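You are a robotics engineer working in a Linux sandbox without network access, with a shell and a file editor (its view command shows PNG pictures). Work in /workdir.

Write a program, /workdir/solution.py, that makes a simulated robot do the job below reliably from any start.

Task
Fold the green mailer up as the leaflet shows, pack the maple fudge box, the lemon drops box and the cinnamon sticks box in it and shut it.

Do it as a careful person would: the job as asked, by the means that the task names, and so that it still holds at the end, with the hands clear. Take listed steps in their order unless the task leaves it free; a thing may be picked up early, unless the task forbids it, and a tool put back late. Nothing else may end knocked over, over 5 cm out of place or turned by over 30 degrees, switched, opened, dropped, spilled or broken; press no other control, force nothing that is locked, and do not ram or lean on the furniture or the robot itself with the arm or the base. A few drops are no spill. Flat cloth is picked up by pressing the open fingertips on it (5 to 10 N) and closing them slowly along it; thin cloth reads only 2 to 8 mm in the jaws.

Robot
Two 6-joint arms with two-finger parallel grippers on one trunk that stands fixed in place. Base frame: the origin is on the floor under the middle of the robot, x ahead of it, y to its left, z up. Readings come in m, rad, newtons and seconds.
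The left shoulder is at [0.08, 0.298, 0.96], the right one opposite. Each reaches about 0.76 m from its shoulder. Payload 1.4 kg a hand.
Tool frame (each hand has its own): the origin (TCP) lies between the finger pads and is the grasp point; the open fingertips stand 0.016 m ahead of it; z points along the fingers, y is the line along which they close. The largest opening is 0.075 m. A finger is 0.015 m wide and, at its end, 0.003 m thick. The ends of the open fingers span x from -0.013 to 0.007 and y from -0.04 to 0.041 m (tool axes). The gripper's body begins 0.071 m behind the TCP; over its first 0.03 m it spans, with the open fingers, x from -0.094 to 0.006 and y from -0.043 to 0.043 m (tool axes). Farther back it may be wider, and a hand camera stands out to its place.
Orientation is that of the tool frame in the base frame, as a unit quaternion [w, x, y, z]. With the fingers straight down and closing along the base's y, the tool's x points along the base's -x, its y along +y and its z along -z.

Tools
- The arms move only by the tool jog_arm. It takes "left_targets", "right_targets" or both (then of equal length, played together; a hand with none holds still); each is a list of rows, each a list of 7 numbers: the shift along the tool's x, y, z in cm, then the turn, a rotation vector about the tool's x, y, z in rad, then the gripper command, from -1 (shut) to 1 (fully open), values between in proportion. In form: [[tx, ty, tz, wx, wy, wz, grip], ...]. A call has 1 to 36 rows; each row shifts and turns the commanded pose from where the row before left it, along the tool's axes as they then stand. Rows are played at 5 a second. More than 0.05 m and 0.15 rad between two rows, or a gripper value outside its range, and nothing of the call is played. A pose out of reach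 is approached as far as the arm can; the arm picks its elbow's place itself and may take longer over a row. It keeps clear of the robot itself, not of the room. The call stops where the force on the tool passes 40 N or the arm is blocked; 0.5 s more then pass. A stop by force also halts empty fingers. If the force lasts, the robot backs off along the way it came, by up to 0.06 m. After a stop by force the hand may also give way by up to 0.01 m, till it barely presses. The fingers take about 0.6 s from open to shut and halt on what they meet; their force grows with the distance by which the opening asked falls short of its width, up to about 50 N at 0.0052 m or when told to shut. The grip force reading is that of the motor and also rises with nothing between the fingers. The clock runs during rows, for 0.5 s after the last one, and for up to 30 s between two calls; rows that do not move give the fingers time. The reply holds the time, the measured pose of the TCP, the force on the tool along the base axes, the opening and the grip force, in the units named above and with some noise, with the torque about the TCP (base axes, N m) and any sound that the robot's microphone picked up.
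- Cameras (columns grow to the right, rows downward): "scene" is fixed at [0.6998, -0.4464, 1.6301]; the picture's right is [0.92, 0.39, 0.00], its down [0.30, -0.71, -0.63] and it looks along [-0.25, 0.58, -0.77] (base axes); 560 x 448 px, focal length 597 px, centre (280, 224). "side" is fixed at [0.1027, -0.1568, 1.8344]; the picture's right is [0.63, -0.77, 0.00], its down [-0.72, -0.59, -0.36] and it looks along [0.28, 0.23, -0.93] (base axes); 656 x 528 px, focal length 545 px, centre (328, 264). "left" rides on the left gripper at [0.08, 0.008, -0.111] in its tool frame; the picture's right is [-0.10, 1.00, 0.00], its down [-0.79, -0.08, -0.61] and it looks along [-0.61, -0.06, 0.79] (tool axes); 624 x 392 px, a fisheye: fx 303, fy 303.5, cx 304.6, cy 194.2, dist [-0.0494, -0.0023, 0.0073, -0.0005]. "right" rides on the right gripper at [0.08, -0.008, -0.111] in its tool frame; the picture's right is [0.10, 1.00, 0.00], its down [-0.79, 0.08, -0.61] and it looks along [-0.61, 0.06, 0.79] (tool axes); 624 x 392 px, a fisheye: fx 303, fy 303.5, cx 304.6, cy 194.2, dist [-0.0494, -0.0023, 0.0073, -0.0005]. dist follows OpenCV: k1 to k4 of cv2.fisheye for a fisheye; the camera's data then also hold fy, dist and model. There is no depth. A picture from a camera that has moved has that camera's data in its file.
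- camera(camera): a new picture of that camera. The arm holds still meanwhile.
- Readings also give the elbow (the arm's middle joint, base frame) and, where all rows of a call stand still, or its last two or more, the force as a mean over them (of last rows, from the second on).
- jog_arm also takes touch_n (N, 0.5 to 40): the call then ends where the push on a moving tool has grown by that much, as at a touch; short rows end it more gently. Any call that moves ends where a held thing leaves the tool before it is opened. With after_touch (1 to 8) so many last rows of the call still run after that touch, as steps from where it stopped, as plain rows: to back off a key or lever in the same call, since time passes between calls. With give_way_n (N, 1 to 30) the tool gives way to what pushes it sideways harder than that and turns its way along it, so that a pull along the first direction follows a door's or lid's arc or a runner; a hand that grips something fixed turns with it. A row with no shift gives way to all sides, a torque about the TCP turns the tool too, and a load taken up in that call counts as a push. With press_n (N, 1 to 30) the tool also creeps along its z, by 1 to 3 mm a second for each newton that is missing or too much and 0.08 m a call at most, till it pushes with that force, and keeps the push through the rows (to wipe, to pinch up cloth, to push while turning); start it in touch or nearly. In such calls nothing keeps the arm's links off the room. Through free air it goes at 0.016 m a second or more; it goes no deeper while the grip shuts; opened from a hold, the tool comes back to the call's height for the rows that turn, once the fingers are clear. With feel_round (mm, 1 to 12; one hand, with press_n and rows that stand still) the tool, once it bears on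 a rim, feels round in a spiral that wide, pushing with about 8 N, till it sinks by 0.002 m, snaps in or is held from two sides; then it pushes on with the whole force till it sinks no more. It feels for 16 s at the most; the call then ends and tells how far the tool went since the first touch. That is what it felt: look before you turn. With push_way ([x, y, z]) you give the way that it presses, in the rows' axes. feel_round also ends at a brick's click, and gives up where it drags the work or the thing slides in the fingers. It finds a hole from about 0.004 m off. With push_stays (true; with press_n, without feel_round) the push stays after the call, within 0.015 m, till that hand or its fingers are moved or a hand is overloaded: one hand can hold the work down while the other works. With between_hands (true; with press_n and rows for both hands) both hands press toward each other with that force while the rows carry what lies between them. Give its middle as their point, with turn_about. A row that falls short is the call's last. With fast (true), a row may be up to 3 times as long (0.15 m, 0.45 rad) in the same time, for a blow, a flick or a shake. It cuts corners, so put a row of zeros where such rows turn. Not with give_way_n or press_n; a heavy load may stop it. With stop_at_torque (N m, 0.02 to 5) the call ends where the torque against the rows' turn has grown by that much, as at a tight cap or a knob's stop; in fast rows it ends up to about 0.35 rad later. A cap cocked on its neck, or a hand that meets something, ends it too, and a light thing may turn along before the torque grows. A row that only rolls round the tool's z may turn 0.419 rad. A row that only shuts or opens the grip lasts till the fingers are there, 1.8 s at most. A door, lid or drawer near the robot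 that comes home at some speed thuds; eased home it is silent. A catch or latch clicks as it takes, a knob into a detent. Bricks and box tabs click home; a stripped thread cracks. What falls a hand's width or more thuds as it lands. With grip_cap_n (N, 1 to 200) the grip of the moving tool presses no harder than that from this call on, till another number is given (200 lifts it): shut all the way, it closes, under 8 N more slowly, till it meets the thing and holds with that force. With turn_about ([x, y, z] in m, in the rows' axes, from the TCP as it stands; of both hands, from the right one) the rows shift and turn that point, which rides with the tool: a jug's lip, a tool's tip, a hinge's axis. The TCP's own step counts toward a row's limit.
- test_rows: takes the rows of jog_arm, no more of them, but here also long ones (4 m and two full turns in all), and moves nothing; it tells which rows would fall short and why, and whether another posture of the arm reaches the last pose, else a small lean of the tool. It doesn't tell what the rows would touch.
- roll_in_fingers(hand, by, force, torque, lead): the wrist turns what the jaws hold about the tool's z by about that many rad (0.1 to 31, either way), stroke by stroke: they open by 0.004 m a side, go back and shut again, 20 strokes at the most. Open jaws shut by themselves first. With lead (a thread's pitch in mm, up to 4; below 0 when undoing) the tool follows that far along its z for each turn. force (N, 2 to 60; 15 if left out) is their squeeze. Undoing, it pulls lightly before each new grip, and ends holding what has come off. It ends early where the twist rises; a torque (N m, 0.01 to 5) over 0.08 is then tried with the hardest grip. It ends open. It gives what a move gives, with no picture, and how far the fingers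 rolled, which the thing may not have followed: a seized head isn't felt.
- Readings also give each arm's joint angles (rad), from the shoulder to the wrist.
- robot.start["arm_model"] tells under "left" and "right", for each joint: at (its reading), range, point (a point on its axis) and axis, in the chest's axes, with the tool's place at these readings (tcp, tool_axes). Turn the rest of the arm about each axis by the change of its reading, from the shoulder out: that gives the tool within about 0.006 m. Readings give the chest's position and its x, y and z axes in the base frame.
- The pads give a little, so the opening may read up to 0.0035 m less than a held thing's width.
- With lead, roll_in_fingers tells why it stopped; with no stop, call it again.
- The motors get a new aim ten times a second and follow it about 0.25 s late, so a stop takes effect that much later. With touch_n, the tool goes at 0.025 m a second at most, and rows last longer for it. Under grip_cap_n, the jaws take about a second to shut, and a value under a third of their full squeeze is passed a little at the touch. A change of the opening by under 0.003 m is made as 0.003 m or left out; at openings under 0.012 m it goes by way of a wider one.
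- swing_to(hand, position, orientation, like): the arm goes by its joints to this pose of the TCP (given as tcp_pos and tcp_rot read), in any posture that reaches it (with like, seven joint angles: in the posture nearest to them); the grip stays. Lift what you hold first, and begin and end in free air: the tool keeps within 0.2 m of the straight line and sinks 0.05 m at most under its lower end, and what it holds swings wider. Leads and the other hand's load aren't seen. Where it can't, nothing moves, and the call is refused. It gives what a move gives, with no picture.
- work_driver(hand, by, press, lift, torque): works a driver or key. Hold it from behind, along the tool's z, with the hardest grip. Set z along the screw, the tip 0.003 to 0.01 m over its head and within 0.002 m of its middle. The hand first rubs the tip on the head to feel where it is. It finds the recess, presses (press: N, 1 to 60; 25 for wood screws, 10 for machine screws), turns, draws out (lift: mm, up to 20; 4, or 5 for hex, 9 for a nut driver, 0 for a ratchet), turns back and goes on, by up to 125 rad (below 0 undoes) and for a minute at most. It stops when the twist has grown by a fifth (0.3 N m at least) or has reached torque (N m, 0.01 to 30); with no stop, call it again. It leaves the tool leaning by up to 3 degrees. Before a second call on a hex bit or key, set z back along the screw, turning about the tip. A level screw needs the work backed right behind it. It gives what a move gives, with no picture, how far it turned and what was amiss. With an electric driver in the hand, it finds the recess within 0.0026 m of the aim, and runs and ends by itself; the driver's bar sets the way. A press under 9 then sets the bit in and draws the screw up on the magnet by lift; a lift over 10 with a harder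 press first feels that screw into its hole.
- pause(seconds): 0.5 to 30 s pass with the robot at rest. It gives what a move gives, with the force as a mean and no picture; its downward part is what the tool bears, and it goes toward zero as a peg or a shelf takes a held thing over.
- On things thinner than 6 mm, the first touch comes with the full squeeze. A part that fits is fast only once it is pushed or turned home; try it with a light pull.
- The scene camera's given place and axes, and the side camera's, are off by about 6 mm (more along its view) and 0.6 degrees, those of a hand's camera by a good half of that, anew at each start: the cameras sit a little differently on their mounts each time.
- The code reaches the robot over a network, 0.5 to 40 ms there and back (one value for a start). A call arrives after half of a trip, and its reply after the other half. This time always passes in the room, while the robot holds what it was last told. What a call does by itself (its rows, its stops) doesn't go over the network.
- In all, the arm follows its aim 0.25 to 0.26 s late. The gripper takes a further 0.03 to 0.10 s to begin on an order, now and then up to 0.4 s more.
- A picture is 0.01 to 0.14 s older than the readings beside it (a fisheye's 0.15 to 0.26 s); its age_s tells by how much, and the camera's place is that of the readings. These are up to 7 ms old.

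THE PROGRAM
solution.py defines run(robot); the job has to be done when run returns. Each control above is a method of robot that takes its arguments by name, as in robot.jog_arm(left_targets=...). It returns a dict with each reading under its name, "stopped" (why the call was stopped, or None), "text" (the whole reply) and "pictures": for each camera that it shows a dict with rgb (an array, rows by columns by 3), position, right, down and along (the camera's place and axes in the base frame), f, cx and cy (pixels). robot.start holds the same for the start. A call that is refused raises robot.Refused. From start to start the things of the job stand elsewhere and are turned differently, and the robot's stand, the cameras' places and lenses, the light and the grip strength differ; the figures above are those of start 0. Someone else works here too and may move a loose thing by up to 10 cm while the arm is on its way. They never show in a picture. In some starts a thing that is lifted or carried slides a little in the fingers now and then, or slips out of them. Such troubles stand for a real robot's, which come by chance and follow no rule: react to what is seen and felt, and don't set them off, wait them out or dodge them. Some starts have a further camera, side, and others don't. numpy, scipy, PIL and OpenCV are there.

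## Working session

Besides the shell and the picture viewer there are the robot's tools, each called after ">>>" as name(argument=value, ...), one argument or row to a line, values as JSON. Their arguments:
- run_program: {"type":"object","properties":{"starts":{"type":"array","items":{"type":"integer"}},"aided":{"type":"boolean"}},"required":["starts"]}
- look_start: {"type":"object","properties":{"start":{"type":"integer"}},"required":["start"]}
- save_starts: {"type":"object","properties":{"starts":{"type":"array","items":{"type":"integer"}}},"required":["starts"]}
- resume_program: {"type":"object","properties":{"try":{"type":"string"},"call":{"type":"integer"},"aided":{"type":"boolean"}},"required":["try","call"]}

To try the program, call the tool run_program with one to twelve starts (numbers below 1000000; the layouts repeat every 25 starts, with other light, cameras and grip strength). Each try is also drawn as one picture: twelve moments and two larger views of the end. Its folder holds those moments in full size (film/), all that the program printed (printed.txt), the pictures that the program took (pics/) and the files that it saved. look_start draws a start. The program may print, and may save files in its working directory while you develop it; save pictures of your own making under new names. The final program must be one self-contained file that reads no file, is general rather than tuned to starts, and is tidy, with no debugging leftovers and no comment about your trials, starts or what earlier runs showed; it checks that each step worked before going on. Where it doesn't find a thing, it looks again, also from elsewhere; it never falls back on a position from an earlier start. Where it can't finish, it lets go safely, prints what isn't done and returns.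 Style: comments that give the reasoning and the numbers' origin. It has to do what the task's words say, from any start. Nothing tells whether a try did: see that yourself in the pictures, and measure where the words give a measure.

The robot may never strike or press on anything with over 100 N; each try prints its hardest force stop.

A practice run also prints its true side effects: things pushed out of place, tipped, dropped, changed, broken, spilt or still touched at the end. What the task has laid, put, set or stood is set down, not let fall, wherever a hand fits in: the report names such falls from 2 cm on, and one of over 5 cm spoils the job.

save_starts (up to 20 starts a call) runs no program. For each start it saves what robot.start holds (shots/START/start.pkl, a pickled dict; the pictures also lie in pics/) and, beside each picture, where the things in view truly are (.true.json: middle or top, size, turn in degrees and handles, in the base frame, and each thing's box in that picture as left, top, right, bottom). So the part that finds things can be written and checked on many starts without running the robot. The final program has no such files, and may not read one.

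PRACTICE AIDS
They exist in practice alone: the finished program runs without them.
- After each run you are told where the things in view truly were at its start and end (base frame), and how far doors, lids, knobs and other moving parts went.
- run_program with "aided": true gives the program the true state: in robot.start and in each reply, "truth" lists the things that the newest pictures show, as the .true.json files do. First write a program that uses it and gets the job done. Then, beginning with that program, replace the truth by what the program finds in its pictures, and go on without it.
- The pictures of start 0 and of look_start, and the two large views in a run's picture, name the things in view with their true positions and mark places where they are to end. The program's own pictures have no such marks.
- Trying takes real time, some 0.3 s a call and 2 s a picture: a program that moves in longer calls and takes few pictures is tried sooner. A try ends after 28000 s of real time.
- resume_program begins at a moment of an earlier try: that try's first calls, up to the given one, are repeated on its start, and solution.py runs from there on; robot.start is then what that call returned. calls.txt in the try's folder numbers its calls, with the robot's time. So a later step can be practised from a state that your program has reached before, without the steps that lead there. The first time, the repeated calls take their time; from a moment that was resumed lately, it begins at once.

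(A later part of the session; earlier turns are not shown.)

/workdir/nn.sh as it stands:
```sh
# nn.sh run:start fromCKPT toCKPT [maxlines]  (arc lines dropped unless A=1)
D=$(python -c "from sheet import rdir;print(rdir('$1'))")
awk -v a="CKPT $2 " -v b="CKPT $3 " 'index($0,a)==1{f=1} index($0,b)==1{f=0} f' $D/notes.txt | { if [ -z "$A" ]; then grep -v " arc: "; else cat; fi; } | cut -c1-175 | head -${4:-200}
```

```bash
cd /workdir && cat src/g_act.py src/h_jobs.py
```

```text
# ------------------------------------------------------------------ acting
class Worker(Body):
    """Moves the arms through the room and plays planned strokes."""

    def __init__(self, robot):
        super().__init__(robot)
        self.room, self.eyes = Room(self.keep_in_touch), Tracker(self.arms)
        self.cameras = list(robot.start['pictures'])
        self.holder = None    # the stroke by which a hand holds the mailer

    @property
    def mailer(self):
        return self.eyes.mailer

    def bulk(self, hand):
        return arm_bulk(hand, self.arms[hand].joints(), self.arms[hand].width)

    def free_hands(self):
        return [other(self.holder.hand)] if self.holder else HANDS

    def travel(self, hand, q, opening=None):
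        arm = self.arms[hand]
        opening = arm.opening if opening is None else opening
        for _ in range(3):    # where a row falls short, the way is planned anew from there
            if arm.lost:
                self.recover(hand)
            way = route(self.room, hand, inverse(hand, *arm.wanted), q, max(opening, arm.width), self.mailer, self.bulk(other(hand)), arm.carried)
            arm.trim = np.zeros(6)
            went = self.play({hand: [(*forward(hand, x)[:2], opening, NO_FORCE) for x in way]})
            if self.stopped:
                raise Failed(f'the {hand} arm was stopped on its way')
            if np.linalg.norm(arm.pose()[0] - arm.wanted[0]) < 0.04 if went else np.abs(arm.joints() - q).max() < 0.08:
                return
            arm.lost |= went
        raise Failed(f'the {hand} arm has not arrived')

    def park(self, hand):
        if np.abs(self.arms[hand].q_read - PARK[hand]).max() > 0.2:
            self.travel(hand, PARK[hand])

    def begin(self, stroke):
        """Brings the hand to the first step of a stroke; the other arm makes way if it has to."""
        hand, first = stroke.hand, stroke.steps[0]
        if not self.holder and apart(stroke.bulk(), self.bulk(other(hand))) < 0.06:
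            self.park(other(hand))
        self.travel(hand, stroke.joints(first), 0.0 if first.shut else first.opening)

    def path(self, stroke, steps, pace, least=1, evenly=False):
        arm, path, axes = self.arms[stroke.hand], [], turn(stroke.place[2] * Z)
        for step in steps:
            p, R = stroke.pose(step)
            force = axes @ step.force
            wrench = np.r_[force, np.cross(to_room(stroke.place, step.point) - p, force) + axes @ step.torque]
            path += arm.line(p + stroke.shift, R, 0.0 if step.shut else step.opening, wrench, pace, least, path[-1] if path else None, evenly)
        return path

    def follow(self, stroke, steps, pace=0.008, least=1, **options):
        return self.play({stroke.hand: self.path(stroke, steps, pace, least)}, **options)

    def allowed(self, stroke, steps):
        """Whether the robot would play these steps in full. A push is asked for as a pose that may lie too near the trunk."""
        arm = copy.copy(self.arms[stroke.hand])
        rows = [row for waypoint in self.path(stroke, steps, 1) for row in arm.rows(*waypoint)]
        return stroke.hand + ' hand would fall short' not in self.robot.test_rows(**{stroke.hand + '_targets': rows[:36]})

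    def miss(self, stroke, step):
        """How far the stroke's tool point is from where a step has it, in the base frame."""
        tip = stroke.tip * [1, step.opening / 2, 1]
        (p0, R0), (p1, R1) = self.arms[stroke.hand].pose(), stroke.pose(step)
        return p1 + R1 @ tip - p0 - R0 @ tip

    def settle(self, stroke, step, within=0.002):
        """Brings the tool point home in free air, against the joints' friction."""
        for _ in range(5):
            self.follow(stroke, [step, step])    # the wrist takes a moment longer to come to rest
            if np.linalg.norm(self.miss(stroke, step) + stroke.shift) < within:
                break
            self.arms[stroke.hand].correct(0.6)

    def track(self, stroke, steps, pace=0.006, rows=2, most=1.0, **options):
        """Follows steps in short calls, making up after each for what the load held the arm back."""
        path = self.path(stroke, steps, pace, 1, True)
        for k in range(0, len(path), rows):
            # card that gives way between the jaws counts as a lost load, which is no reason to give up
            if not self.play({stroke.hand: path[k:k + rows]}, **options) and 'held thing' not in str(self.stopped):
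                return False
            self.arms[stroke.hand].correct(0.6, most)
        return True

    def advance(self, stroke, arc, most=1.0, lag=1.0, **options):
        """Follows a stroke's own steps under load. A hand that is stopped, or held back too far, backs out the way it came."""
        for step in arc:
            went = self.track(stroke, [step], 0.008, most=most, **options)
            self.note('arc', stroke, step)
            if not went or np.linalg.norm(self.miss(stroke, step) + stroke.shift) > lag:
                passed = stroke.steps[:stroke.steps.index(step)]
                nearest = np.argmin([np.linalg.norm(self.miss(stroke, s)) for s in passed])
                self.arms[stroke.hand].trim = np.zeros(6)
                self.follow(stroke, [s.but(force=0 * Z, torque=0 * Z) for s in passed[max(nearest, 1)::-1]], least=2)
                raise Failed('the hand was held up')

    def views(self, cameras):
        if set(cameras) & set(HANDS):
            self.wait(0.5)    # a hand camera's picture is up to 0.26 s old
        self.eyes.follow_arms()
        return [View(name, self.picture(name), self.arms, self.eyes.state) for name in cameras if name in self.cameras]

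    def view_from(self, hands, target, distances, aim=0.3, slant=0.0):
        """Brings a hand's camera to look at a point, so many rad beyond its own fingertips. Gives that hand, if any has room."""
        options = np.tile(spread(-Z, 50, 12, 12), (len(distances), 1, 1))
        sight = turn([0, aim, 0]) @ unit(-LENS * [1, 0, 1])
        tips = LENS * [1, 0, 1] + np.repeat(distances, len(options) // len(distances))[:, None] * sight
        step, strokes = Step(target, FULL_OPEN, self.mailer), []
        for hand in hands:
            effort = 0.0005 * np.abs(inverse(hand, *step.pose(options, tips)) - self.arms[hand].q_read).sum(1)
            job = Job([step], options, tips, effort + slant * (1 + (options @ sight)[:, 2]))
            strokes += best_strokes(self.room, [job], hand, np.zeros(3), self.bulk(other(hand)) if self.holder else None)
        for stroke in sorted(strokes, key=lambda s: -s.score):
            try:
                self.begin(stroke)
                return stroke.hand
            except Failed as trouble:
                print(f'While taking the camera round: {trouble}.')
        return None

    def note(self, *a):    #D
        pass    #D


# ------------------------------------------------------- the folding strokes
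# A crease keeps two thirds of what it was bent beyond 16 degrees, once it has been held
# there for a few seconds. So a wall that is to stand upright is folded nearly flat.
def kept(peak):
    return 0.665 * (peak - 16)


SHUT_TIP = TIP * Z
PINCH_ROLL, OVER_ROLL = 50, 46    # as far as the hand can roll before it meets the table, open and shut
PINCH_PRESS = 18    # N; the fingertip on the crease must not slide while the other one pulls with 9 N


def from_upright(options):
    return np.arccos(np.clip(-options[:, 2, 2], -1, 1)) / DEG


def finger_tips(options, way):
    """Tool points on the tip of that finger which lies in a given direction."""
    return np.sign(options[:, :, 1] @ way)[:, None] * Y + TIP * Z


def lowest_corner(options):
    return 0.005 * np.clip(-20 * options[:, 2, :1], -1, 1) * X


def pinch_jobs(m, name, spots, touch, over=False):
    """One fingertip stands on a crease, the other takes the panel's edge; the hand then rolls about the crease."""
    way, hinge = PANELS[name].way, PANELS[name].axis
    options = turn(-hinge * 2.3 * DEG) @ family(way, (-8, 0, 8), [0])    # the outer tip is lower by the card's thickness
    tips = finger_tips(options, -way) + lowest_corner(options)
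    jobs = []
    for x, y in spots:
        anchor = m.at(x, y, 3)
        steps = [Step(anchor, 0.068, m.bent({name: a}), touch, swing=turn(hinge * a * DEG), force=-force * Z)
                 for a, force in ((0, PINCH_PRESS), (PINCH_ROLL / 2, 11), (PINCH_ROLL, 10))]
        if over:    # the panel ends between the shut jaws, and is folded on from there
            steps += [Step(anchor - 0.002 * way, CARD, m.bent({name: 90 + OVER_ROLL}), touch, swing=turn(hinge * OVER_ROLL * DEG), force=-8 * Z),
                      Step(anchor - 0.006 * way, 0.04, m.bent({name: 80}), touch, back=0.085)]
        else:
            steps += [Step(anchor + 0.03 * Z - 0.02 * way, FULL_OPEN, m.bent({name: kept(PINCH_ROLL)}), swing=steps[-1].swing)]
        jobs.append(Job([Step(anchor + 0.025 * Z, FULL_OPEN, m), *steps], options, tips, 0.0003 * np.abs(options[:, :, 2] @ hinge) / DEG))
    return jobs


LEVEL_TIPS = np.concatenate([family(turn(a * DEG * Z) @ X, range(-40, 41, 10), [0]) for a in range(0, 180, 15)])


def press_jobs(m, spots, hover=50):
    """Both fingertips press a flat part of the card on the table."""
    flat = [name for name in PANELS if m.face(name)[2] > 0.99 and m.on(name, *1000 * PANELS[name].middle)[2] < TABLE + 0.008]
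    return [Job([Step(m.at(x, y, hover), 0.07, m), Step(m.at(x, y, 3), 0.07, m, (*flat, 'table'), force=-18 * Z)],
                LEVEL_TIPS, SHUT_TIP + lowest_corner(LEVEL_TIPS), 0.00005 * from_upright(LEVEL_TIPS)) for x, y in spots]


def hold_jobs(m, s):
    """The far end of a side strip is out of the other hand's way. On a tipped blank, it stands high."""
    return press_jobs(m.bent({'inner L': 0, 'inner R': 0, 'top L': 0, 'top R': 0}), [(s * 200, 0), (s * 190, 15)], 80)


def pushing(m, name, x, y, opening=0.0, touch=(), **more):
    """The fingertip on a panel's outer face, but never in the table."""
    point = np.maximum(m.on(name, x, y, -1.5), [-9, -9, TABLE + 0.006])
    return Step(point, opening, m, (name, 'table', *touch), (PANELS[name], *m.frames[name]), **more)


def gripping(m, name, x, y, opening=CARD, **more):
    """The jaws on both faces of a panel; the options are given as on the flat blank."""
    return Step(m.on(name, x, y), opening, m, (name,), swing=m.frames[name][0], shut=opening == CARD, **more)


def back_jobs(m, peak):
    """The lid covers the back wall from behind, so a wing serves as the handle that swings both over."""
    jobs, now = [], m.angle('back')
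    for (side, s), (first, last) in itertools.product(SIDES.items(), ((20, -12), (35, -20))):
        wing = 'wing ' + side

        def at(a, bend, opening=CARD, **more):
            return gripping(m.bent({'back': a, 'lid': np.interp(a, [now, 60], [m.angle('lid'), -20]), wing: bend}), wing, s * 130, 193, opening, **more)
        start, end = at(now, first, 0.07).but(mailer=m), gripping(m.bent({'back': kept(peak)}), wing, s * 130, 193, 0.07)
        arc = [at(a, np.interp(a, [50, 120], [first, last])) for a in np.linspace(now, peak, 9)]
        steps = [start.but(back=0.05, touch=()), start, *arc, at((peak + kept(peak)) / 2, last / 2), end.but(opening=CARD, shut=True), end, end.but(back=0.05)]
        options = np.array([tool_axes(turn(s * a * DEG * Z) @ (-s * X), way * Z) for a in range(-10, 51, 10) for way in (1, -1)])
        jobs.append(Job(steps, options, 0 * Z, 0.0001 * (first - 20)))
    return jobs


def lid_jobs(m, peak, slope=92):
    """From above, the grip on a wing can bear down hard enough to fold the back wall nearly flat."""
    jobs, now, rest = [], m.angle('back'), kept(peak)
    for side, s in SIDES.items():
        wing = 'wing ' + side

        def at(a, opening=CARD, force=0):
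            return gripping(m.bent({'back': a, 'lid': slope - a, wing: 0}), wing, s * 104, 210, opening, force=-force * unit([s * 0.15, 0, 1]))
        start = at(now, 0.07).but(point=m.on(wing, s * 104, 210), mailer=m)
        arc = [at(a, force=np.interp(a, [95, peak], [0, 12])) for a in np.linspace(now, peak, 8)]
        after = m.bent({'back': rest, 'lid': -kept(peak - slope)})
        end = at(rest, 0.07).but(point=at(rest).point + 0.012 * Y, mailer=after)
        steps = [start.but(back=0.04, touch=()), start, start.but(opening=CARD, shut=True), *arc, at((peak + rest) / 2, force=6), at(rest), end,
                 end.but(point=end.point + s * 0.03 * X, back=0.03, touch=())]
        options = np.array([tool_axes(turn(s * a * DEG * Z) @ (-s * X), way * Z) for a in range(55, 81, 5) for way in (1, -1)])
        jobs.append(Job(steps, options, 0 * Z, 0.01 * np.abs(options[:, 0, 2])))
    return jobs


def hand_axes(along, camera, s=1):
    """An orientation given for the mailer's right side by the way of the fingers and of the camera; s = -1 mirrors it."""
    along, camera = np.array([along, camera]) * [s, 1, 1]
    return tool_axes(along, np.cross(along, camera))


LEANS = np.array([turn(np.array(v) * 9 * DEG) for v in itertools.product((0, -1, 1), repeat=3)])


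def push_job(m, name, peak, keys, spare=16, openings=0.0, touch=()):
    """A fingertip pushes a panel over from its outer face and lets it come back.

    Keys give, for some angles of the panel, the spot on it and the hand's orientation."""
    now, rest = m.angle(name), kept(peak)
    angles, xs, ys, axes = zip(*keys)
    orientation = Slerp(angles, Rotation.from_matrix(axes))

    def at(a):
        x, y, opening = (np.interp(a, angles, np.broadcast_to(values, len(keys))) for values in (xs, ys, openings))
        return pushing(m.bent({name: a}), name, x, y, opening, touch, swing=orientation(np.clip(a, angles[0], angles[-1])).as_matrix())
    start, end = at(now - spare).but(mailer=m, touch=touch), at(rest - spare).but(mailer=m.bent({name: rest}), touch=touch)
    arc = [at(a) for a in np.linspace(now, peak, 2 + int((peak - now) / 20))]
    steps = [start.but(back=0.045), start, *arc, at((peak + rest) / 2), at(rest), end, end.but(back=0.045)]
    tip = SHUT_TIP - np.sign(axes[0][:, 1] @ m.face(name)) * Y
    lowest = np.min([finger_points(*step.pose(LEANS, tip), step.opening)[..., 2].min(-1) for step in arc], 0)
    scraping = 2 * np.maximum(TABLE + 0.009 - lowest, 0)    # a finger that slides on the table jams
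    return Job(steps, LEANS, tip, 0.008 * Rotation.from_matrix(LEANS).magnitude() + scraping, tip_first=arc[-1:])


def front_jobs(m, peak):
    return [push_job(m, 'front', peak, [(a, s * 68, -112, hand_axes([-0.12, 0.1, -0.98], X, s)) for a in (0, 180)]) for s in SIDES.values()]


def ear_jobs(m, name, peak):
    """At first an ear is pushed low down: a higher push tips its wall in, and the ear then jams on the flat strip."""
    s, touch = SIDES[name[-1]], ('floor', 'table', 'outer ' + name[-1])
    m = m.bent({name: min(m.angle(name), -38)})    # as its wall's fold left it; a second push comes the same way
    if name.startswith('front'):
        keys = [(-50, 85, [-0.3, 0, -0.95]), (-10, 67, [-0.45, 0.3, -0.84]), (60, 67, [-0.55, 0.3, -0.78]), (110, 88, [-0.62, 0.1, -0.78]),
                (150, 88, [-0.65, -0.13, -0.75])]
        return [push_job(m, name, peak, [(a, s * 129, -y, hand_axes(along, s * X, s)) for a, y, along in keys], 20, 0.0, touch)]
    # the wing hangs over a back ear: one finger of the open hand reaches in under it
    keys = [(-50, 85, [-0.54, -0.11, -0.83], [-0.72, -0.42, 0.53]), (-10, 67, [-0.38, -0.15, -0.91], [-0.88, -0.22, 0.4]),
            (60, 67, [-0.38, -0.1, -0.92], [-0.88, -0.22, 0.4]), (110, 88, [-0.32, 0.3, -0.9], [-0.8, -0.58, 0.1]),
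            (150, 88, [-0.26, 0.59, -0.77], [-0.65, -0.69, -0.31])]
    return [push_job(m, name, peak, [(a, s * 129, y, hand_axes(along, camera, s)) for a, y, along, camera in keys], 20, (0.05, 0.05, 0.05, 0.038, 0.026), touch)]


def nudge_jobs(m, wall):
    """Brings a wall back against the stop that its ears make, from wherever friction has left it."""
    if wall == 'front':
        name, spot, axes = wall, (-60, -112), hand_axes([0.05, 0.1, -1], X)
        states = [{wall: a} for a in (m.angle(wall) - 14, 88, 99)]
    else:
        name, spot, axes = 'wing L', (-130, 185), hand_axes([0.3, 0.1, -0.95], [0.6, -0.8, 0.1])
        states = [{wall: a, 'lid': m.angle('lid') + b} for a, b in ((m.angle(wall) - 8, -5), (88, 4), (91, 22))]
    start, *arc = (pushing(m.bent(state), name, *spot, swing=axes) for state in states)
    start = start.but(mailer=m, touch=())
    return [Job([start.but(back=0.04), start, *arc, start, start.but(back=0.04)], LEANS, SHUT_TIP, 0.008 * Rotation.from_matrix(LEANS).magnitude())]


# A strip's way up and over: the outer wall's angle, that of top and inner wall together, the spot on
# the inner wall that the one finger pushes (mm), the opening and the hand's lean. The top's crease only
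# gives before the inner wall's if the push comes close to both. A fingertip does not slide that way
# under load, so the strip is raised once, let back to where it stays, and taken anew lower down.
STRIP_WAY = ((12, 40, 220, 0, 42), (28, 44, 215, 0, 38), (58, 44, 213, 0, 34), (88, 42, 212, 0, 30),
             (66, 32, 212, 0, 34), (44, 22, 210, 0, 42), (44, 22, 188, 0, 42), (62, 34, 188, 0.03, 32), (80, 38, 188, 0.06, 16),
             (91, 48, 188, FULL_OPEN, 5), (91, 75, 192, FULL_OPEN, 0), (91, 100, 201, FULL_OPEN, 0), (90, 125, 210, FULL_OPEN, 0),
             (89, 140, 215, 0.06, 0), (89, 158, 212, 0.048, 0), (90, 176, 208, 0.036, 0), (90, 180, 205, WALL, 0))


def strip_jobs(m, side):
    """One finger raises a side strip and tips its inner wall over; the other then comes down outside the outer wall."""
    s, (outer, top, inner) = SIDES[side], (f'{part} {side}' for part in ('outer', 'top', 'inner'))
    ears = {f'{wall} ear {side}': 90 for wall in ('front', 'back')}
    now, touch, jobs = m.angle(inner) + m.angle(top), (outer, top, inner, *ears), []
    options, low = family(X, range(-30, 31, 10), [0]), np.clip(70 * np.sin(now * DEG) - 2, 5, 7)
    for y, tilt in itertools.product((-15, 0, 15), (0, 12)):
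        arc = [pushing(m.bent({**ears, outer: a, top: b / 2, inner: b / 2}), inner, s * r, y, opening, touch, swing=turn(s * Y * max(lean, tilt) * DEG))
               for a, b, r, opening, lean in STRIP_WAY]
        if now < 60:    # the fingertip goes in under the inner wall's edge, clear of the table, on which it would jam
            way = [Step(m.at(s * x, y, z), 0, m.bent({inner: b, top: 0}), ('table', inner), None, arc[0].swing)
                   for x, z, b in ((256, low, now), (234, low, max(now, 25)), (224, 17, 40), (214, 32, 55))] + arc
            first = [way[0].but(point=way[0].point + 0.04 * Z, mailer=m, touch=()), way[0].but(point=m.at(s * 256, y, -2), force=-3 * Z)]
        else:    # a strip that has come undone is still curled: the outer finger raises it by its outer wall
            way = []
            for a, opening, lean in [(a, FULL_OPEN, 45) for a in np.linspace(max(m.angle(outer) - 15, 8), 91, 5)] + [(91, 0.062, 20), (91, 0.052, tilt)]:
                bent, swing = m.bent({**ears, outer: a, inner: m.angle(inner) + 20 * (lean < 20)}), turn(s * Y * lean * DEG)
                way.append(Step(bent.on(outer, s * 152, y, -1.5) - s * opening * swing @ X, opening, bent, ('table', *touch), None, swing))
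            way += arc[-4:]
            first = [way[0].but(back=0.06, mailer=m, touch=()), way[0]]
        steps = [*first, *way, Step(arc[-1].point + [-s * 0.01, 0, 0.065], 0.03, arc[-1].mailer)]
        jobs.append(Job(steps, options, finger_tips(options, -s * X), 0.00005 * from_upright(options) + 0.002 * (tilt > 0)))
    return jobs


def wall_jobs(m, side):
    """The jaws take a finished side wall from above: the mailer's best handle."""
    strip = [f'{part} {side}' for part in ('outer', 'top', 'inner', 'front ear', 'back ear')]
    options = family(X, range(-40, 41, 10), [0])
    jobs = []
    for y in (0, -25, -40):
        down = Step(m.at(SIDES[side] * 90, y, 50), WALL, m, strip, force=-6 * Z, shut=True)
        around = down.but(opening=0.035, force=0 * Z, shut=False)
        jobs.append(Job([around.but(point=down.point + 0.06 * Z, touch=()), around, down], options, 0 * Z, 0.00005 * from_upright(options)))
    return jobs
```

```bash
cd /workdir && A=1 sh nn.sh 71:68 B2 Br; A=1 sh nn.sh 71:53 A9 Ar; cat src/dbg.py | sed -n 1,145p
```

```text
CKPT B2 call 813 clock 1091.8 wall 982
--- outer R roll_strip right 5
   look 816 right 1  [-1 -1 2] [-1 4 0] 
table 0.0006
  822 arc: off [6 -4 -3] F [4 5 -2] Ft [-2 3 0]  moved [4 0 0]
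  823 arc: off [13 0 -7] rot [0 -3 -1] F [7 1 -3] Ft [-4 6 0] topR=-0 innerR=13 moved [2 1 0]
  825 arc: off [-1 -1 -1] F [3 -1 -3] Ft [-4 5 0] topR=8 innerR=30 moved [0 2 0]
  828 arc: off [-9 2 5] F [1 1 -4] Ft [-3 -6 2] outerR=14 moved [0 2 1]
  831 arc: off [-5 -2 1] F [2 0 -3] outerR=27 topR=10 innerR=33 moved [0 2 0]
  835 arc: off [-5 -1 0] F [1 -1 -3] Ft [-1 -1 3] outerR=62 topR=7 innerR=26 moved [0 2 0]
  839 arc: off [0 -1 -1] F [5 -5 0] outerR=90 moved [0 2 0]
  844 arc: off [-3 1 1] F [-2 5 -1] Ft [0 -3 1] outerR=70 topR=3 innerR=19 moved [0 2 0]
  848 arc: off [-4 1 2] F [0 1 3] Ft [0 -5 1] outerR=48 topR=1 innerR=16 moved [0 2 0]
  850 arc: off [-3 -3 0] F [1 -1 2]  moved [0 2 0]
  853 arc: off [0 -1 0] w 30.0 F [2 -3 -2] outerR=64 moved [0 2 0]
  855 arc: off [2 -1 -3] w 60.4 F [4 -6 0] Ft [-1 3 2] outerR=82 moved [0 2 0]
  856 arc: off [7 -2 -1] w 74.8 F [6 -6 1] Ft [-3 3 1] beR=90 outerR=90 topR=7 innerR=22 moved [0 2 0]
  857 arc: off [10 -3 1] w 74.6 F [8 -5 5] Ft [-5 2 -1] topR=31 innerR=35 moved [0 2 0]
  859 arc: off [-13 5 6] w 74.9 F [4 -3 3] Ft [1 -3 -2] topR=59 moved [0 2 0]
  861 arc: off [-10 5 3] w 75.0 F [-1 0 3] Ft [3 -4 -1] topR=83 moved [0 2 0]
  862 arc: off [-6 3 2] w 61.1 F [0 1 4] feR=90 outerR=89 topR=98 innerR=39 moved [0 2 0]
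  863 arc: off [-13 4 6] w 48.6 F [-3 1 3] innerR=45 moved [0 2 0]
  864 arc: off [-8 5 2] w 36.2 F [-3 2 3] innerR=63 moved [0 2 0]
  865 arc: off [-2 1 -1] w 20.4 F [3 -4 2] innerR=66 moved [2 1 0]
  867 shut: off [-2 0 1] w 20.0 F [3 -3 -1] topR=96 moved [2 0 -1]
  871 shut: off [-2 -1 0] w 20.1 F [5 -5 0] topR=92 innerR=72 moved [4 0 -1]
  875 shut: off [1 -1 -1] w 17.2 F [5 -5 0] topR=81 innerR=88 moved [5 0 -1]
  879 shut: off [2 -2 -3] w 16.2 F [5 -6 -1] topL=78 innerL=103 topR=78 innerR=93 moved [5 -1 -1]
  883 shut: off [2 -2 -3] w 16.1 F [4 -5 -2]  moved [6 -2 -1]
  887 shut: off [2 -3 -2] w 15.6 F [4 -6 -1] Ft [-3 5 2] innerR=95 moved [6 -2 -1]
  891 shut: off [2 -2 -3] w 15.8 F [3 -2 -3] Ft [1 -1 3]  moved [6 -2 -1]
  895 shut: off [4 -3 -3] w 15.1 F [5 -5 -2] topR=74 innerR=98 moved [6 -2 -1]
   905 see0 226/275 ['outer R 92'] [-1 4 0] innerR:102>109 | topR=72 innerR=102
CKPT A9 call 528 clock 741.8 wall 698
relocate [(['left'], 0.311, 0.212, -93)]
   look 532 left 1  [3 2 0] [-8 1 0] 
  539 hold: off [0 2 1] w 2.4 F [1 -2 1] Ft [-4 1 0] back=90 topR=-1 innerR=12 moved [-1 9 0]
  540 slid: off [3 2 2] w 2.4 F [0 4 -2] Ft [-4 1 0] back=88 lid~-32 moved [5 -10 8]
   547 see0 467/499 [] [-8 1 0]  | front=91
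   look 551 right 1  [1 3 1] [-8 1 0] 
  555 hold: off [3 -4 -4] w 70.4 F [-2 2 25] innerR=3 moved [0 8 0]
--- outer L roll_strip left 7
   look 558 left 1  [-5 1 -1] [-7 -1 0] 
table 0.0017
  566 arc: off [-5 -1 -1] F [-6 2 -3] Ft [-4 3 -1] innerL=14 moved [-1 7 0]
  567 arc: off [-8 5 -2] F [-6 2 -3] Ft [-4 4 -1] topL=2 innerL=22 moved [-1 7 0]
  569 arc: off [-2 4 1] F [-6 4 -2] Ft [-3 4 -1] topL=8 innerL=36 moved [0 6 0]
  572 arc: off [6 -1 3] F [-6 3 -2] Ft [-7 6 0] outerL=10 innerR=1 moved [0 5 1]
  575 arc: off [0 -1 1] F [-5 2 0] Ft [-4 4 -1] outerL=13 topL=10 outerR=7 topR=1 TILT8 moved [1 5 1]
  579 arc: off [3 1 2] F [-6 2 -1] Ft [-3 4 0] feL=87 outerL=55 topL=3 innerL=19 outerR=8 TILT11 moved [2 4 1]
  583 arc: off [-11 3 0] rot [0 3 1] F [-8 3 2] Ft [-1 3 -1] feL=90 beL=90 outerL=90 TILT9 moved [1 4 1]
  588 arc: off [6 -2 4] F [4 -3 -1] Ft [-6 4 0] feL=88 beL=88 outerL=74 outerR=-0 moved [0 4 1]
  592 arc: off [2 2 2] F [4 -3 0] Ft [-10 7 0] feL=86 outerL=48 topL=1 moved [0 4 1]
  594 arc: off [3 0 3] F [-1 -1 2] Ft [-7 5 -2]  moved [0 5 1]
  597 arc: off [-1 4 -1] w 29.6 F [-5 3 -1] Ft [-6 4 -1] front~89 feL=87 outerL=66 moved [0 5 1]
  599 arc: off [0 2 3] w 60.0 F [-3 3 0] Ft [-4 4 -3] feL=89 outerL=85 moved [0 5 1]
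  601 arc: off [-7 1 1] w 74.8 F [-5 4 2] Ft [-1 4 -4] beL=90 outerL=90 topL=10 innerL=31 moved [0 5 1]
  602 arc: off [-8 1 2] w 74.4 F [-5 4 3] Ft [0 3 -5] topL=31 innerL=39 moved [0 5 1]
  604 arc: off [3 0 1] w 74.8 F [-1 -1 5] Ft [-3 1 -5] topL=60 moved [0 5 1]
  606 arc: off [6 -1 2] w 74.8 F [-1 1 5] Ft [-4 2 -5] topL=81 innerL=37 moved [0 5 1]
  607 arc: off [6 -1 3] w 60.0 F [-1 0 4] Ft [-4 2 -6] outerL=88 topL=92 innerL=39 moved [0 5 1]
  608 arc: off [8 0 1] w 48.0 F [2 0 4] Ft [-6 2 -5] topL=98 innerL=47 moved [0 5 1]
  609 arc: off [11 1 1] w 36.8 F [4 0 2] Ft [-7 2 -5] innerL=58 moved [0 5 1]
  610 arc: off [4 3 1] w 19.2 F [-2 1 -2] Ft [-6 1 -4] topL=93 innerL=71 moved [0 5 1]
  612 shut: off [4 3 3] w 18.8 F [-1 4 0] Ft [-6 1 -4] topL=91 innerL=74 moved [0 5 1]
  616 shut: off [3 2 4] w 15.8 F [-3 -1 2] Ft [-4 1 -2] outerL=90 topL=80 innerL=88 moved [0 4 1]
  620 shut: off [3 2 4] w 14.4 F [-2 -3 1] Ft [-4 1 -2] topL=75 innerL=96 moved [0 4 1]
  624 shut: off [0 1 4] w 8.6 F [-1 -2 0] Ft [-4 3 -1] back~87 topL=70 innerL=110 moved [0 5 1]
  KEY 629 heard click, click
  629 down15 clicks 2 g 25.2: off [-2 -4 -3] w 9.0 F [-3 -3 28] Ft [-3 4 -19] topL=80 innerL=100 moved [0 4 1]
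   636 see0 414/481 ['outer L 89'] [-7 1 0]  | 

import pickle
np.set_printoptions(precision=3, suppress=True, linewidth=200, formatter={'float':lambda v:f'{v:.4g}' if abs(v)>1e-4 else '0'})
LOG=[]; PREV={}
class Spy:
    def __init__(s,robot): s.robot=robot; s.start=robot.start; s.Refused=robot.Refused; s.last=robot.start; s.truth={}; s.note(robot.start); s.n=0; s.keys=set()
    def note(s,r):
        for t in r.get('truth') or []: s.truth[t['name']]=t
    def __getattr__(s,k):
        f=getattr(s.robot,k)
        def g(**kw):
            r=f(**kw); s.note(r); s.n+=1
            for a in r:
                if a not in s.start and a not in s.keys and a not in('taken','left_mean force','right_mean force') and not any(x in a for x in('allow a turn','stopped in','out of reach','stops so far')): say('  KEY',s.n,a[:60],str(r[a])[:80]); s.keys.update([a] if 'mean' in a or a in('stopped','text') else [])
            if 'left_tcp_pos' in r: s.last={a:b for a,b in r.items() if a not in('pictures','truth','text')}
            LOG.append(dict(call=k,n=s.n,kw=kw if k=='camera' else None,r=s.last,truth=dict(s.truth),fresh=[t['name'] for t in r.get('truth') or []],pic=r['pictures'][kw['camera']] if k=='camera' else None,text=r.get('text','')[-300:] if k!='camera' else ''))
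            return r
        return g
    def ang(s): return {k[13:]:t['now'] for k,t in s.truth.items() if 'now' in t and abs(t['now'])>0.3}
    def frame(s):
        m=s.truth['green mailer']; return np.array([*m['centre'][:2],0.75]),turn([0,0,m['yaw']*DEG])
def savelog(): pickle.dump(LOG,open('log.pkl','wb'))
def tname(n):
    s={'L':'left ','R':'right '}.get(n[-1],''); n=n[:-2] if s else n
    return 'green mailer '+s+{'front':'front wall','back':'back wall','tuck':'tuck flap','wing':'lid wing','outer':'outer wall','top':'wall top','inner':'inner wall'}.get(n,n)
def true_mailer(tr,fresh=None):
    m=tr['green mailer']; st=np.zeros(6+len(CREASES)); st[:2]=m['centre'][:2]; st[5]=m['yaw']*DEG
    for n in CREASES:
        if tname(n) in tr: st[INDEX[n]]=tr[tname(n)]['now']*DEG
    if fresh:
        ax=turn(st[5]*Z); get=lambda n,k:np.array(tr[tname(n)][k]); has=lambda n:tname(n) in fresh
        def el(n,sg):
            a=ax.T@get(n,'axis')*(-SIDES[n[-1]]); a=a*sg; return np.arctan2(a[2],a[1]*sg)
        for wall,sg in(('back',1),('front',-1)):
            for sd in 'LR':
                if not has(wall) and has(f'{wall} ear {sd}'): st[INDEX[wall]]=el(f'{wall} ear {sd}',sg)
        if not(has('back') or has('back ear L') or has('back ear R')) and has('lid'):
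            a=ax.T@(get('lid','pivot')-[*st[:2],TABLE+.0015]); st[INDEX['back']]=np.arctan2(a[2],a[1]-.0566)
        for sd in 'LR':
            if not has('lid') and has('wing '+sd): st[INDEX['lid']]=(el('wing '+sd,1)+1)%(2*np.pi)-1-st[INDEX['back']]
        for n in ('front','back','lid'):
            if not has(n): tr[tname(n)]={**tr.get(tname(n),{}),'now':round(st[INDEX[n]]/DEG,1)}
        M=Mailer(st); A=[];B=[]
        for n in CREASES:
            if tname(n) in fresh:
                P=PANELS[n]; R,t=M.frames[n]; v=t+R@(P.crease+P.axis*dot(P.middle-P.crease,P.axis))
                if n[:-2] in('outer','top','inner') or n in('front','back','lid','tuck'): A.append(v[:2]-st[:2]); B.append(np.array(tr[tname(n)]['pivot'][:2])-st[:2])
        if A:
            A=np.array(A);B=np.array(B); st[5]+=np.sum(A[:,0]*B[:,1]-A[:,1]*B[:,0])/(np.sum(A*A)+0.004)
    return Mailer(st)
def tm(robot): return true_mailer(robot.truth,LOG[-1]['fresh'] if LOG else [t['name'] for t in robot.start.get('truth') or []])
def angs(robot):
    t=tm(robot); fr=LOG[-1]['fresh'] if LOG else []; ab=lambda n:n.replace('front ear ','fe').replace('back ear ','be').replace(' ','')
    ch=[n for n in CREASES if abs(t.angle(n)-PREV.get(n,0))>1.5]; PREV.update({n:t.angle(n) for n in ch})
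    return ' '.join(f"{ab(n)}{'=' if tname(n) in fr else '~'}{t.angle(n):.0f}" for n in ch)+(f" TILT{robot.truth['green mailer']['tilt']}" if robot.truth['green mailer']['tilt']>1 else '')
def cmp(w,tag=''):
    t=tm(w.robot); m=w.mailer; fr=LOG[-1]['fresh']
    print(tag,'n',w.robot.n,'pose err',((m.state[:2]-t.state[:2])*1000).round(1),round((m.yaw-t.yaw)/DEG,1),{n:(round(t.angle(n),1),round(m.angle(n),1)) for n in CREASES if tname(n) in fr and abs(m.angle(n)-t.angle(n))>1.5})
def sync(w,pose=True):
    t=tm(w.robot)
    fr=LOG[-1]['fresh'] if LOG else [x['name'] for x in w.robot.start.get('truth') or []]
    for n in CREASES: w.eyes.expect({n:t.angle(n)},0.5 if tname(n) in fr else 4)
    if pose:
        for k,s in ((0,0.0007),(1,0.0007),(5,0.003)): w.eyes.reset(k,t.state[k],s)
def loc(w,p): m=w.mailer; return (m.axes.T@(p-m.origin)*1000).round(1)
NOTES=[]
def say(*a):
    NOTES.append(' '.join(map(str,a)))
_print=print
def print(*a,**k):
    say(*a)
    if str(a[0]).startswith(('While','FAILED','Trace','calls','Not','The')): _print(*a,**k)
def _note(w,tag,stroke,step):
    A=w.arms[stroke.hand]; ax=turn(stroke.place[2]*Z); extra=[]
    if 'green mailer' in w.robot.truth:
        t=tm(w.robot); m=w.mailer; extra=[angs(w.robot),*(['moved',mv.round(0)] if np.abs(mv:=np.r_[loc(w,t.origin)[:2],(t.yaw-m.yaw)/DEG]).max()>1.5 else [])]
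    say(f'  {w.robot.n} {tag}: off',(-ax.T@w.miss(stroke,step)*1000).round(0),*(['rot',ro.round(0)] if np.abs(ro:=ax.T@turn_of(A.pose()[1]@stroke.pose(step)[1].T)/DEG).max()>2.5 else []),*(['w',round(A.width*1000,1)] if A.width>0.0005 else []),'F',(ax.T@A.load).round(0),*(['Ft',ft.round(0)] if np.abs(ft:=ax.T@np.linalg.solve(jacobian(stroke.hand,A.q_read).T,A.trim*STIFFNESS)[:3]).max()>2.5 else []),*extra)
Worker.note=_note
def _played(w,paths):
    for key in w.reply:
        if 'hand out of reach' in key: print(key[:10], key[58:], w.reply[key])
    for hand in paths:
        a = w.arms[hand]; e = np.linalg.norm(a.sent[0] - a.pose_read[0]); dq = inverse(hand, *a.sent) - a.q_read
        if w.reply['stopped']: print('  lag', hand, round(e * 1000), dq.round(2))
    if w.reply['stopped']: print('Stopped:', w.reply['stopped'][:70])
Body.played=_played
_views=Worker.views
def _v(w,cameras):
    V=_views(w,cameras); import sys
    for v,l in zip(V,LOG[-len(V):]):
        l['ctx']=dict(by=[sys._getframe(k).f_code.co_name for k in (1,2,3)],arms={h:dict(a.__dict__) for h,a in w.arms.items()},state=w.eyes.state.copy(),spread=w.eyes.spread.astype(np.float32),held=w.holder and w.holder.hand,info=getattr(w,'info',None))
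    return V
Worker.views=_v
def true_box(tr,n):
    b=Box(n); t=tr[n+' box']; b.place=np.array([*t['centre'][:2],t['yaw']*DEG]); b.bottom=t['centre'][2]-0.008; return b
def snap(w,*c):
    for n in c or ('scene',): w.picture(n)
def ckpt(w,name,**extra):
    w.clock=w.reply.get('clock',0)
    d=dict(arms={h:dict(a.__dict__) for h,a in w.arms.items()},eyes={k:v for k,v in w.eyes.__dict__.items() if k!='arms'},room={k:v for k,v in w.room.__dict__.items() if k!='heed'},truth=w.robot.truth,n=w.robot.n,extra=extra,
           boxes=[dict(b.__dict__) for b in w.boxes],holder=w.holder and saveS(w.holder),w={k:v for k,v in w.__dict__.items() if k not in('called','robot','arms','eyes','room','reply','seen','boxes','holder')})
    pickle.dump(d,open(f'ck_{name}.pkl','wb')); say('CKPT',name,'call',w.robot.n,'clock',w.reply.get('clock'),'wall',round(time.time()-T0))
CK=[]; T0=time.time()
def restore(w):
    import base64
    d=min((pickle.loads(base64.b64decode(c)) for c in CK),key=lambda d:sum(np.linalg.norm(d['arms'][h]['pose_read'][0]-w.arms[h].pose_read[0]) for h in HANDS)+abs(d['w'].get('clock',0)-w.robot.start['clock'])*1e-4)
    for h,a in w.arms.items(): a.__dict__.update(d['arms'][h])
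    for b,x in zip(w.boxes,d['boxes']): b.__dict__.update(x)
    w.eyes.__dict__.update(d['eyes']); w.room.__dict__.update(d['room']); w.__dict__.update(d['w']); w.robot.truth={**d['truth'],**w.robot.truth}; w.robot.n=d['n']; w.holder=d['holder'] and loadS(d['holder']); shim(w)
    return d['extra']
def run(robot):
    robot=Spy(robot); w=Packer(robot)
    try: main(w)
    except Failed as e: print('FAILED',e)
    except Exception:
        import traceback; print(traceback.format_exc())
    finally:
        try: w.hands_off()
        except Exception:
            import traceback; print(traceback.format_exc())
        print('calls',robot.n,'wall',round(time.time()-T0),'cpu',round(time.process_time())); savelog(); open('notes.txt','w').write('\n'.join(NOTES)+'\n')
def whole(w,until=None):
    T=[('survey',w.survey),('calib',w.calibrate)]
    for s,folds in (('F',FRONT),('A',WALLS),('B',RIGHT_SIDE),('C',None),('D',LID)):
        if folds:
            T+=[(s,lambda f=folds:w.make_room_for(f))]+[(f'{s}{k}',lambda f=f,l=folds[k+1:]:w.make(f,l)) for k,f in enumerate(folds)]+[(s+'r',w.release)]
        else: T+=[(s,w.prepare_packing)]+[(f'C{k}',lambda k=k:w.pack(w.boxes[k],k)) for k in range(3)]
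    T+=[('end',lambda:[[w.park(h) for h in HANDS],w.wait(3),w.inspect('left',{'lid':w.mailer.angle('lid')}),w.make(LID[-1],[]),print('The END')])]
    at=restore(w)['at'] if CK and w.robot.start['clock']>0 else 'survey'
    for name,f in T[[n for n,_ in T].index(at):]:
        ckpt(w,name,at=name)
        if name==until: break
        f()
def saveS(S):
    return dict(hand=S.hand,R=S.R,tip=S.tip,shift=S.shift,place=S.place,score=S.score,steps=[{**vars(s),'mailer':s.mailer.state,'against':None} for s in S.steps])
def loadS(d):
    S=Stroke.__new__(Stroke); S.press=18; S.__dict__.update(d); S.steps=[Step(**{**s,'mailer':Mailer(s['mailer'])}) for s in d['steps']]; return S
VERBOSE=False
def need(ok):
    if not ok: raise Failed('need')
def shim(w):
    if not w.room.edges and hasattr(w.room,'edge'): w.room.edges=[w.room.edge]
    if 'board' in w.room.blocks:
        for b in w.boxes:
            if b.place is not None and not b.packed: w.put(b,b.place)
```

```bash
cd /workdir && cat src/d_mailer.py src/l_watch.py
```

```text
# -------------------------------------------------------------- the mailer
# The blank's cut, measured on hand-camera pictures (mm; x to its right, y to its lid).
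# Each panel: its parent, a point of its crease, the way it points, and its outline.
TABLE, CARD, WALL = 0.75, 0.003, 0.0097
SIDES = {'L': -1, 'R': 1}


def cut_blank():
    def both(half):
        return half + [(-x, y) for x, y in half[::-1]]
    ear = [(90, 59), (140, 59), (143, 62), (143, 109.5), (118, 123.7), (90, 125)]
    wing = [(82, 128.5), (99.3, 134.1), (113.5, 142.8), (129.3, 157.7), (144.4, 177), (144.4, 209.6), (82, 231.8)]
    cut = {'floor': (None, (0, 0), (0, 1), both([(93.3, -56.6), (93.3, 56.6)])),
           'front': ('floor', (0, -56.6), (0, -1), both([(90, -127.5), (90, -56.6)])),
           'back': ('floor', (0, 56.6), (0, 1), both([(90, 56.6), (90, 127.4)])),
           'lid': ('back', (0, 127.4), (0, 1), both([(82, 127.4), (82, 237)])),
           'tuck': ('lid', (0, 237), (0, 1), both([(77.7, 237), (77.7, 279), (74.5, 291), (65.7, 299.9), (53.7, 303.1)]))}
    for side, s in SIDES.items():
        for name, parent, at, outline in (
                ('front ear', 'front', 90, [(x, -y) for x, y in ear]), ('back ear', 'back', 90, ear),
                ('wing', 'lid', 82, wing),
                ('outer', 'floor', 93.3, [(93.3, -58.2), (164.3, -58.2), (164.3, 58.2), (93.3, 58.2)]),
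                ('top', 'outer ' + side, 164.3, [(164.3, -54), (171, -54), (171, 54), (164.3, 54)]),
                ('inner', 'top ' + side, 171, [(171, -54), (240.7, -51), (240.7, 51), (171, 54)])):
            cut[f'{name} {side}'] = (parent, (s * at, 0), (s, 0), [(s * x, y) for x, y in outline])
    return cut


class Panel:
    def __init__(self, parent, crease, way, outline):
        self.parent, self.crease, self.way = parent, np.r_[crease, 0] / 1000, np.r_[way, 0.0]
        self.axis = np.cross(self.way, Z)
        self.corners = np.c_[outline, np.zeros(len(outline))] / 1000
        self.edges = np.roll(self.corners, -1, 0) - self.corners
        self.middle = self.corners.mean(0)
        normals = unit(np.cross(self.edges, Z))
        self.normals = normals * np.sign(dot(normals, self.corners - self.middle))[:, None]
        self.limits = dot(self.normals, self.corners)
        self.rim = np.vstack([a + e * np.arange(0, 1, 1 / np.ceil(np.linalg.norm(e) / 0.008))[:, None]
                              for a, e in zip(self.corners, self.edges)])

    def outside(self, flat):
        return (self.normals @ flat.reshape(-1, 3).T - self.limits[:, None]).max(0).reshape(flat.shape[:-1])


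PANELS = {name: Panel(*v) for name, v in cut_blank().items()}
CREASES = list(PANELS)[1:]
INDEX = {name: 6 + k for k, name in enumerate(CREASES)}
SUBTREE = {name: [name] for name in PANELS}    # each panel with all that hangs on it
for _name in CREASES[::-1]:
    SUBTREE[PANELS[_name].parent] += SUBTREE[_name]
TRAY = np.array([0.096, 0.06, 0.075])    # half length, half width and height with the walls up


class Mailer:
    """Its state: the floor's shift and turn (x, y, z, tilt, tilt, yaw) and each crease's angle."""

    def __init__(self, state):
        self.state = np.array(state, float)
        self.yaw, self.place = self.state[5], self.state[[0, 1, 5]]
        self.axes = turn(self.yaw * Z)
        self.origin = np.r_[self.state[:2], TABLE]
        self.frames = {'floor': (turn([*self.state[3:5], 0]) @ self.axes, self.origin + (self.state[2] + CARD / 2) * Z)}
        for name in CREASES:
            panel = PANELS[name]
            R, t = self.frames[panel.parent]
            folded = R @ turn(panel.axis * self.state[INDEX[name]])
            self.frames[name] = folded, t + (R - folded) @ panel.crease

    def angle(self, name):
        return self.state[INDEX[name]] / DEG

    def flat(self):
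        """No wall stands up yet that could serve as a handle."""
        return self.angle('front') < 50

    def bent(self, angles):
        state = self.state.copy()
        for name, angle in angles.items():
            state[INDEX[name]] = angle * DEG
        return Mailer(state)

    def placed(self, place=(0, 0, 0)):
        """The same shape, level on the table at another x, y and yaw; at zero, in its own frame."""
        return Mailer([*place[:2], 0, 0, 0, place[2], *self.state[6:]])

    def at(self, x, y, z):
        """A point given in mm from the floor's middle, z from the table."""
        return self.origin + self.axes @ [x, y, z] / 1000

    def on(self, name, x, y, z=0):
        """A point of a panel, given in mm as on the flat blank, z from the card's middle."""
        R, t = self.frames[name]
        return t + R @ [x, y, z] / 1000

    def way(self, name):
        return self.frames[name][0] @ PANELS[name].way

    def face(self, name):
        """The normal of the panel's inner face, which is up on the flat blank."""
        return self.frames[name][0][:, 2]

    def hinge(self, name):
        return self.frames[name][0] @ PANELS[name].axis

    def gap(self, points, names):
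        columns = points.reshape(-1, 3).T
        gap = np.full(columns.shape[1], 1.0)
        for name in names:
            (R, t), panel = self.frames[name], PANELS[name]
            ways = np.vstack([panel.normals, Z]) @ R.T
            d = ways @ columns - (ways @ t + np.r_[panel.limits, 0])[:, None]
            a, b = d[:-1].max(0), np.abs(d[-1]) - CARD / 2
            gap = np.minimum(gap, np.sqrt(np.maximum(a, 0) ** 2 + np.maximum(b, 0) ** 2) + np.minimum(np.maximum(a, b), 0))
        return gap.reshape(points.shape[:-1])

    def rims(self, names=PANELS):
        return np.vstack([PANELS[name].rim @ self.frames[name][0].T + self.frames[name][1] for name in names])


# ------------------------------------------------------------------ looking
FIXED = ('scene', 'side')
# High postures from which the hands' cameras sweep the table: azimuth and wrist pitch of the left arm.
LOOK_ROUND = [((0.5, 1.3), (-0.4, 1.3)), ((1.1, 1.1), (0.05, 0.9))]


class Watcher(Worker):
    """Keeps track of where things are."""

    def __init__(self, robot):
        super().__init__(robot)
        self.boxes, self.missed = [Box(name) for name in BOXES], False

    def look_round(self, postures):
        views = []
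        for hand, s in zip(HANDS, (1, -1)):
            self.park(other(hand))
            for azimuth, pitch in postures:
                self.travel(hand, np.r_[s * azimuth, PARK[hand][1:3], pitch, 0, 0])
                views += self.views([hand])
            self.park(hand)
        return self.views(FIXED) + views

    def adopt(self, views, reach, yaws):
        """Searches each view for the mailer, and fits them one by one, the clearest first. Gives those that fit."""
        finds = [find_mailer([view], self.mailer, reach, yaws) for view in views]
        order, fitting = np.argsort([-score for score, _ in finds]), []
        for k, value, size in zip((0, 1, 5), finds[order[0]][1], (0.02, 0.02, 0.1)):
            self.eyes.reset(k, value, size)
        for k in order:
            fit = self.eyes.fit([views[k]])
            if fit.matches and fit.found.sum() > 40:
                self.eyes.accept(fit.state, fit.spread)
                fitting.append(views[k])
        for view in views:
            view.place(self.eyes.state)
        return fitting

    def survey(self):
        """Finds the blank, the leaflet, the boxes on their board and the table's edge."""
        views = []
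        self.eyes.reset(0, 0.4, 0.4)    # the middle of what the arms can reach
        for postures in LOOK_ROUND:
            views += self.look_round(postures)
            if len(self.adopt(views, 0.45, np.arange(-180, 180, 8) * DEG)) < 2:
                continue
            mailer = self.mailer
            seen, leaflet = find_leaflet(views, mailer)
            _, near = max((find_box(views, box, mailer.place, 0.55, [ON_BOARD]) for box in self.boxes[1:]), key=lambda found: found[0])
            _, board = find_board(views, near)
            finds = [find_box(views, box, board, 0.16, [ON_BOARD]) for box in self.boxes]
            print('survey', round(seen, 2), [round(f[0], 2) for f in finds])    #D
            if min(seen, *(score for score, _ in finds)) > 0.6:
                break
        else:
            raise Failed('the mailer, its leaflet or a box is not to be seen')
        half = np.array([*BOARD[:2], 0]) / 2 + [0.003, 0.003, 0]
        self.room.blocks.update(leaflet=leaflet_block(leaflet), board=(np.r_[board[:2], TABLE], axes_of(board), -half - 0.1 * Z, half + BOARD[2] * Z))
        for box, (_, place) in zip(self.boxes, finds):
            self.put(box, place)
        # the board lies square to the table, and the leaflet faces the front edge
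        self.room.edges = find_table_edges(views, mailer, board[2] + np.pi * round((leaflet[2] - board[2]) / np.pi))
        self.room.cleared = mailer.place

    def stack_top(self, box):
        return TABLE + CARD + BOX_HEIGHT * sum(b.packed for b in self.boxes if b is not box)

    def put(self, box, place):
        """Notes where a box is, which also tells what it lies on."""
        middle, (origin, axes, low, high) = np.r_[place[:2], TABLE + 0.001], self.room.blocks['board']
        box.packed = box_gap(middle, -TRAY * [0.6, 0.6, 0], TRAY * [0.6, 0.6, 1], self.mailer.origin, self.mailer.axes) < 0
        box.place, box.bottom = place, self.stack_top(box) if box.packed else ON_BOARD if box_gap(middle, low, high, origin, axes) < 0 else TABLE
        self.room.blocks[box.name] = box.block()
        if box.packed:
            del self.room.blocks[box.name]

    def calibrate(self):
        """Close views of the flat blank tell each camera's seat on its hand, and how far the joints are from their readings."""
        for hand in HANDS:
            seated = False
            for x, y, spare in ((0, 60, False), (0, 130, True), (0, 0, True), (-110, -60, False), (110, -60, False)):
                if not (seated and spare) and self.view_from([hand], self.mailer.at(x, y, 0), [0.2, 0.23], *(() if x else (-0.1, 0.015))):
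                    views = self.views([hand])
                    seated = seated or self.eyes.fit_fingers(views[0])
                    if not self.check(views):
                        self.inspect(hand, {})
            print('fingers', hand, seated)    #D
            self.park(hand)

    def check(self, views):
        """Corrects the arms and the mailer by pictures, if they show it about where it should be."""
        self.eyes.loosen(0.0007, 0.2)
        fit = self.eyes.fit(views)
        if fit.matches:
            self.eyes.accept(fit.state, fit.spread)
        return fit.matches

    def aim(self, stroke):
        """Has a look from where the hand is, and aims its stroke anew."""
        views = self.views([stroke.hand])
        seen = self.check(views) or self.check(views + self.views(FIXED))
        self.missed = not seen and not self.missed    # missed twice, with better views in between: it is this view that is poor
        if self.missed or np.abs((self.mailer.place - stroke.place) / [0.015, 0.015, 0.08]).max() > 1:
            raise Moved('the mailer is not where it was')
        stroke.place = self.mailer.place

    def take(self, stroke):
        self.begin(stroke)
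        self.aim(stroke)

    def judge(self, views, result):
        """The best fit among the shapes between the last known one and that which a stroke should have left."""
        before, fits = {name: self.mailer.angle(name) for name in result}, []
        shut = result.get('lid', 0) > 88    # from above, the lid's last degrees hardly show; but a shut lid lies on its stop
        if shut:
            before['lid'] = min(before['lid'], 35)
        span = max([abs(result[name] - before[name]) for name in result], default=0)
        for share in np.linspace(1, 0, 1 + int(np.ceil(span / 22))):
            guess = self.eyes.fork()
            for name in result:
                exact = name.startswith('top') or name == 'lid' and shut and share == 1
                size = 0.5 if exact else np.clip(abs(result[name] - before[name]) / 2, 4, 10)
                guess.expect({name: before[name] + share * (result[name] - before[name])}, size)
            guess.rest(self.holder)
            fits.append(guess.fit(views))
            fits[-1].score += (5 + 20 * shut) * (share == 1)    # most strokes do what they should
            if not shut and fits[0].matches and all(map(fits[0].sure_of, list(result)[:1])):
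                break
        return max(fits, key=lambda fit: fit.score)

    def inspect(self, hand, result):
        """Sees how the mailer stands after a stroke: first from where the hand is, then from better places."""
        self.eyes.stir(result)
        known, main, best = self.eyes, list(result)[:1], None
        for k, aim in enumerate((None, 0.2, 0.45, 0.05)):
            if best:
                self.eyes = known.fork()    # the arm goes round the likeliest shape
                self.eyes.state[MAILER] = best.state[MAILER] if best.matches else self.mailer.bent(result).state
                target = np.mean([self.mailer.on(name, *1000 * PANELS[name].middle) for name in (*main, *main, 'floor')], 0)
                try:
                    hand = self.view_from(self.free_hands(), target, [0.25, 0.3], aim, 0.01) or hand
                finally:
                    self.eyes = known
            if not (best and best.matches):
                fixed = self.views(FIXED)
            views = fixed + self.views([hand])
            best = self.judge(views, result)
            if not best.matches:
                best = max(best, self.find_again(views, result), key=lambda fit: fit.score)
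            self.judged(k, best, main)    #D
            if best.matches and (k > 1 or all(map(best.sure_of, main))):
                return self.eyes.accept(best.state, best.spread)
        raise Failed('the mailer is not to be recognised')

    def find_again(self, views, result):
        """Searches as far round the mailer's last place as someone may have moved it."""
        known, fits = self.eyes, []
        for shape in (known.mailer, known.mailer.bent(result))[:1 + bool(result)]:
            for view in views:
                view.place(known.state)
            self.eyes = known.fork()
            self.eyes.moved_to(find_mailer(views, shape, 0.15, shape.yaw + np.arange(-48, 49, 6) * DEG)[1])
            fits.append(self.judge(views, result))
            self.eyes = known
        return max(fits, key=lambda fit: fit.score)

    def locate(self, box):
        """Looks for a box where it should be, then as far round as it may have been moved, then all over the table."""
        for reach in (0.03, 0.15, 0.5):
            if reach > 0.2:
                views = self.look_round(LOOK_ROUND[0])
            else:
                hand = self.view_from(HANDS, np.r_[box.place[:2], box.bottom], [0.25 + reach / 2, 0.3 + reach / 2], 0.2, 0.02)
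                views = self.views([hand, *FIXED])
            score, place = find_box(views, box, box.place, reach, [box.bottom] if reach < 0.1 else [TABLE, ON_BOARD, self.stack_top(box)], self.room)
            print('   locate', box.name, reach, round(score, 2))    #D
            if score > 0.5:
                break
        else:
            raise Failed(f'the {box.name} box is not to be seen')
        self.put(box, place)

    def aim_at(self, box, stroke):
        """Has a look from above a box, and aims the stroke anew."""
        views = self.views([stroke.hand])
        score, place = find_box(views, box, box.place, 0.11, [box.bottom], self.room)
        score, place = fit_box(views[0], box, place if score > 0.55 else box.place)
        place[2] += np.pi * round((stroke.place[2] - place[2]) / np.pi)
        self.aimed(box, score, place)    #D
        if score < 0.15 or np.linalg.norm((place - stroke.place) / [0.028, 0.028, 0.3]) > 1:
            raise Moved('it is not where it was')
        box.place = stroke.place = place
```

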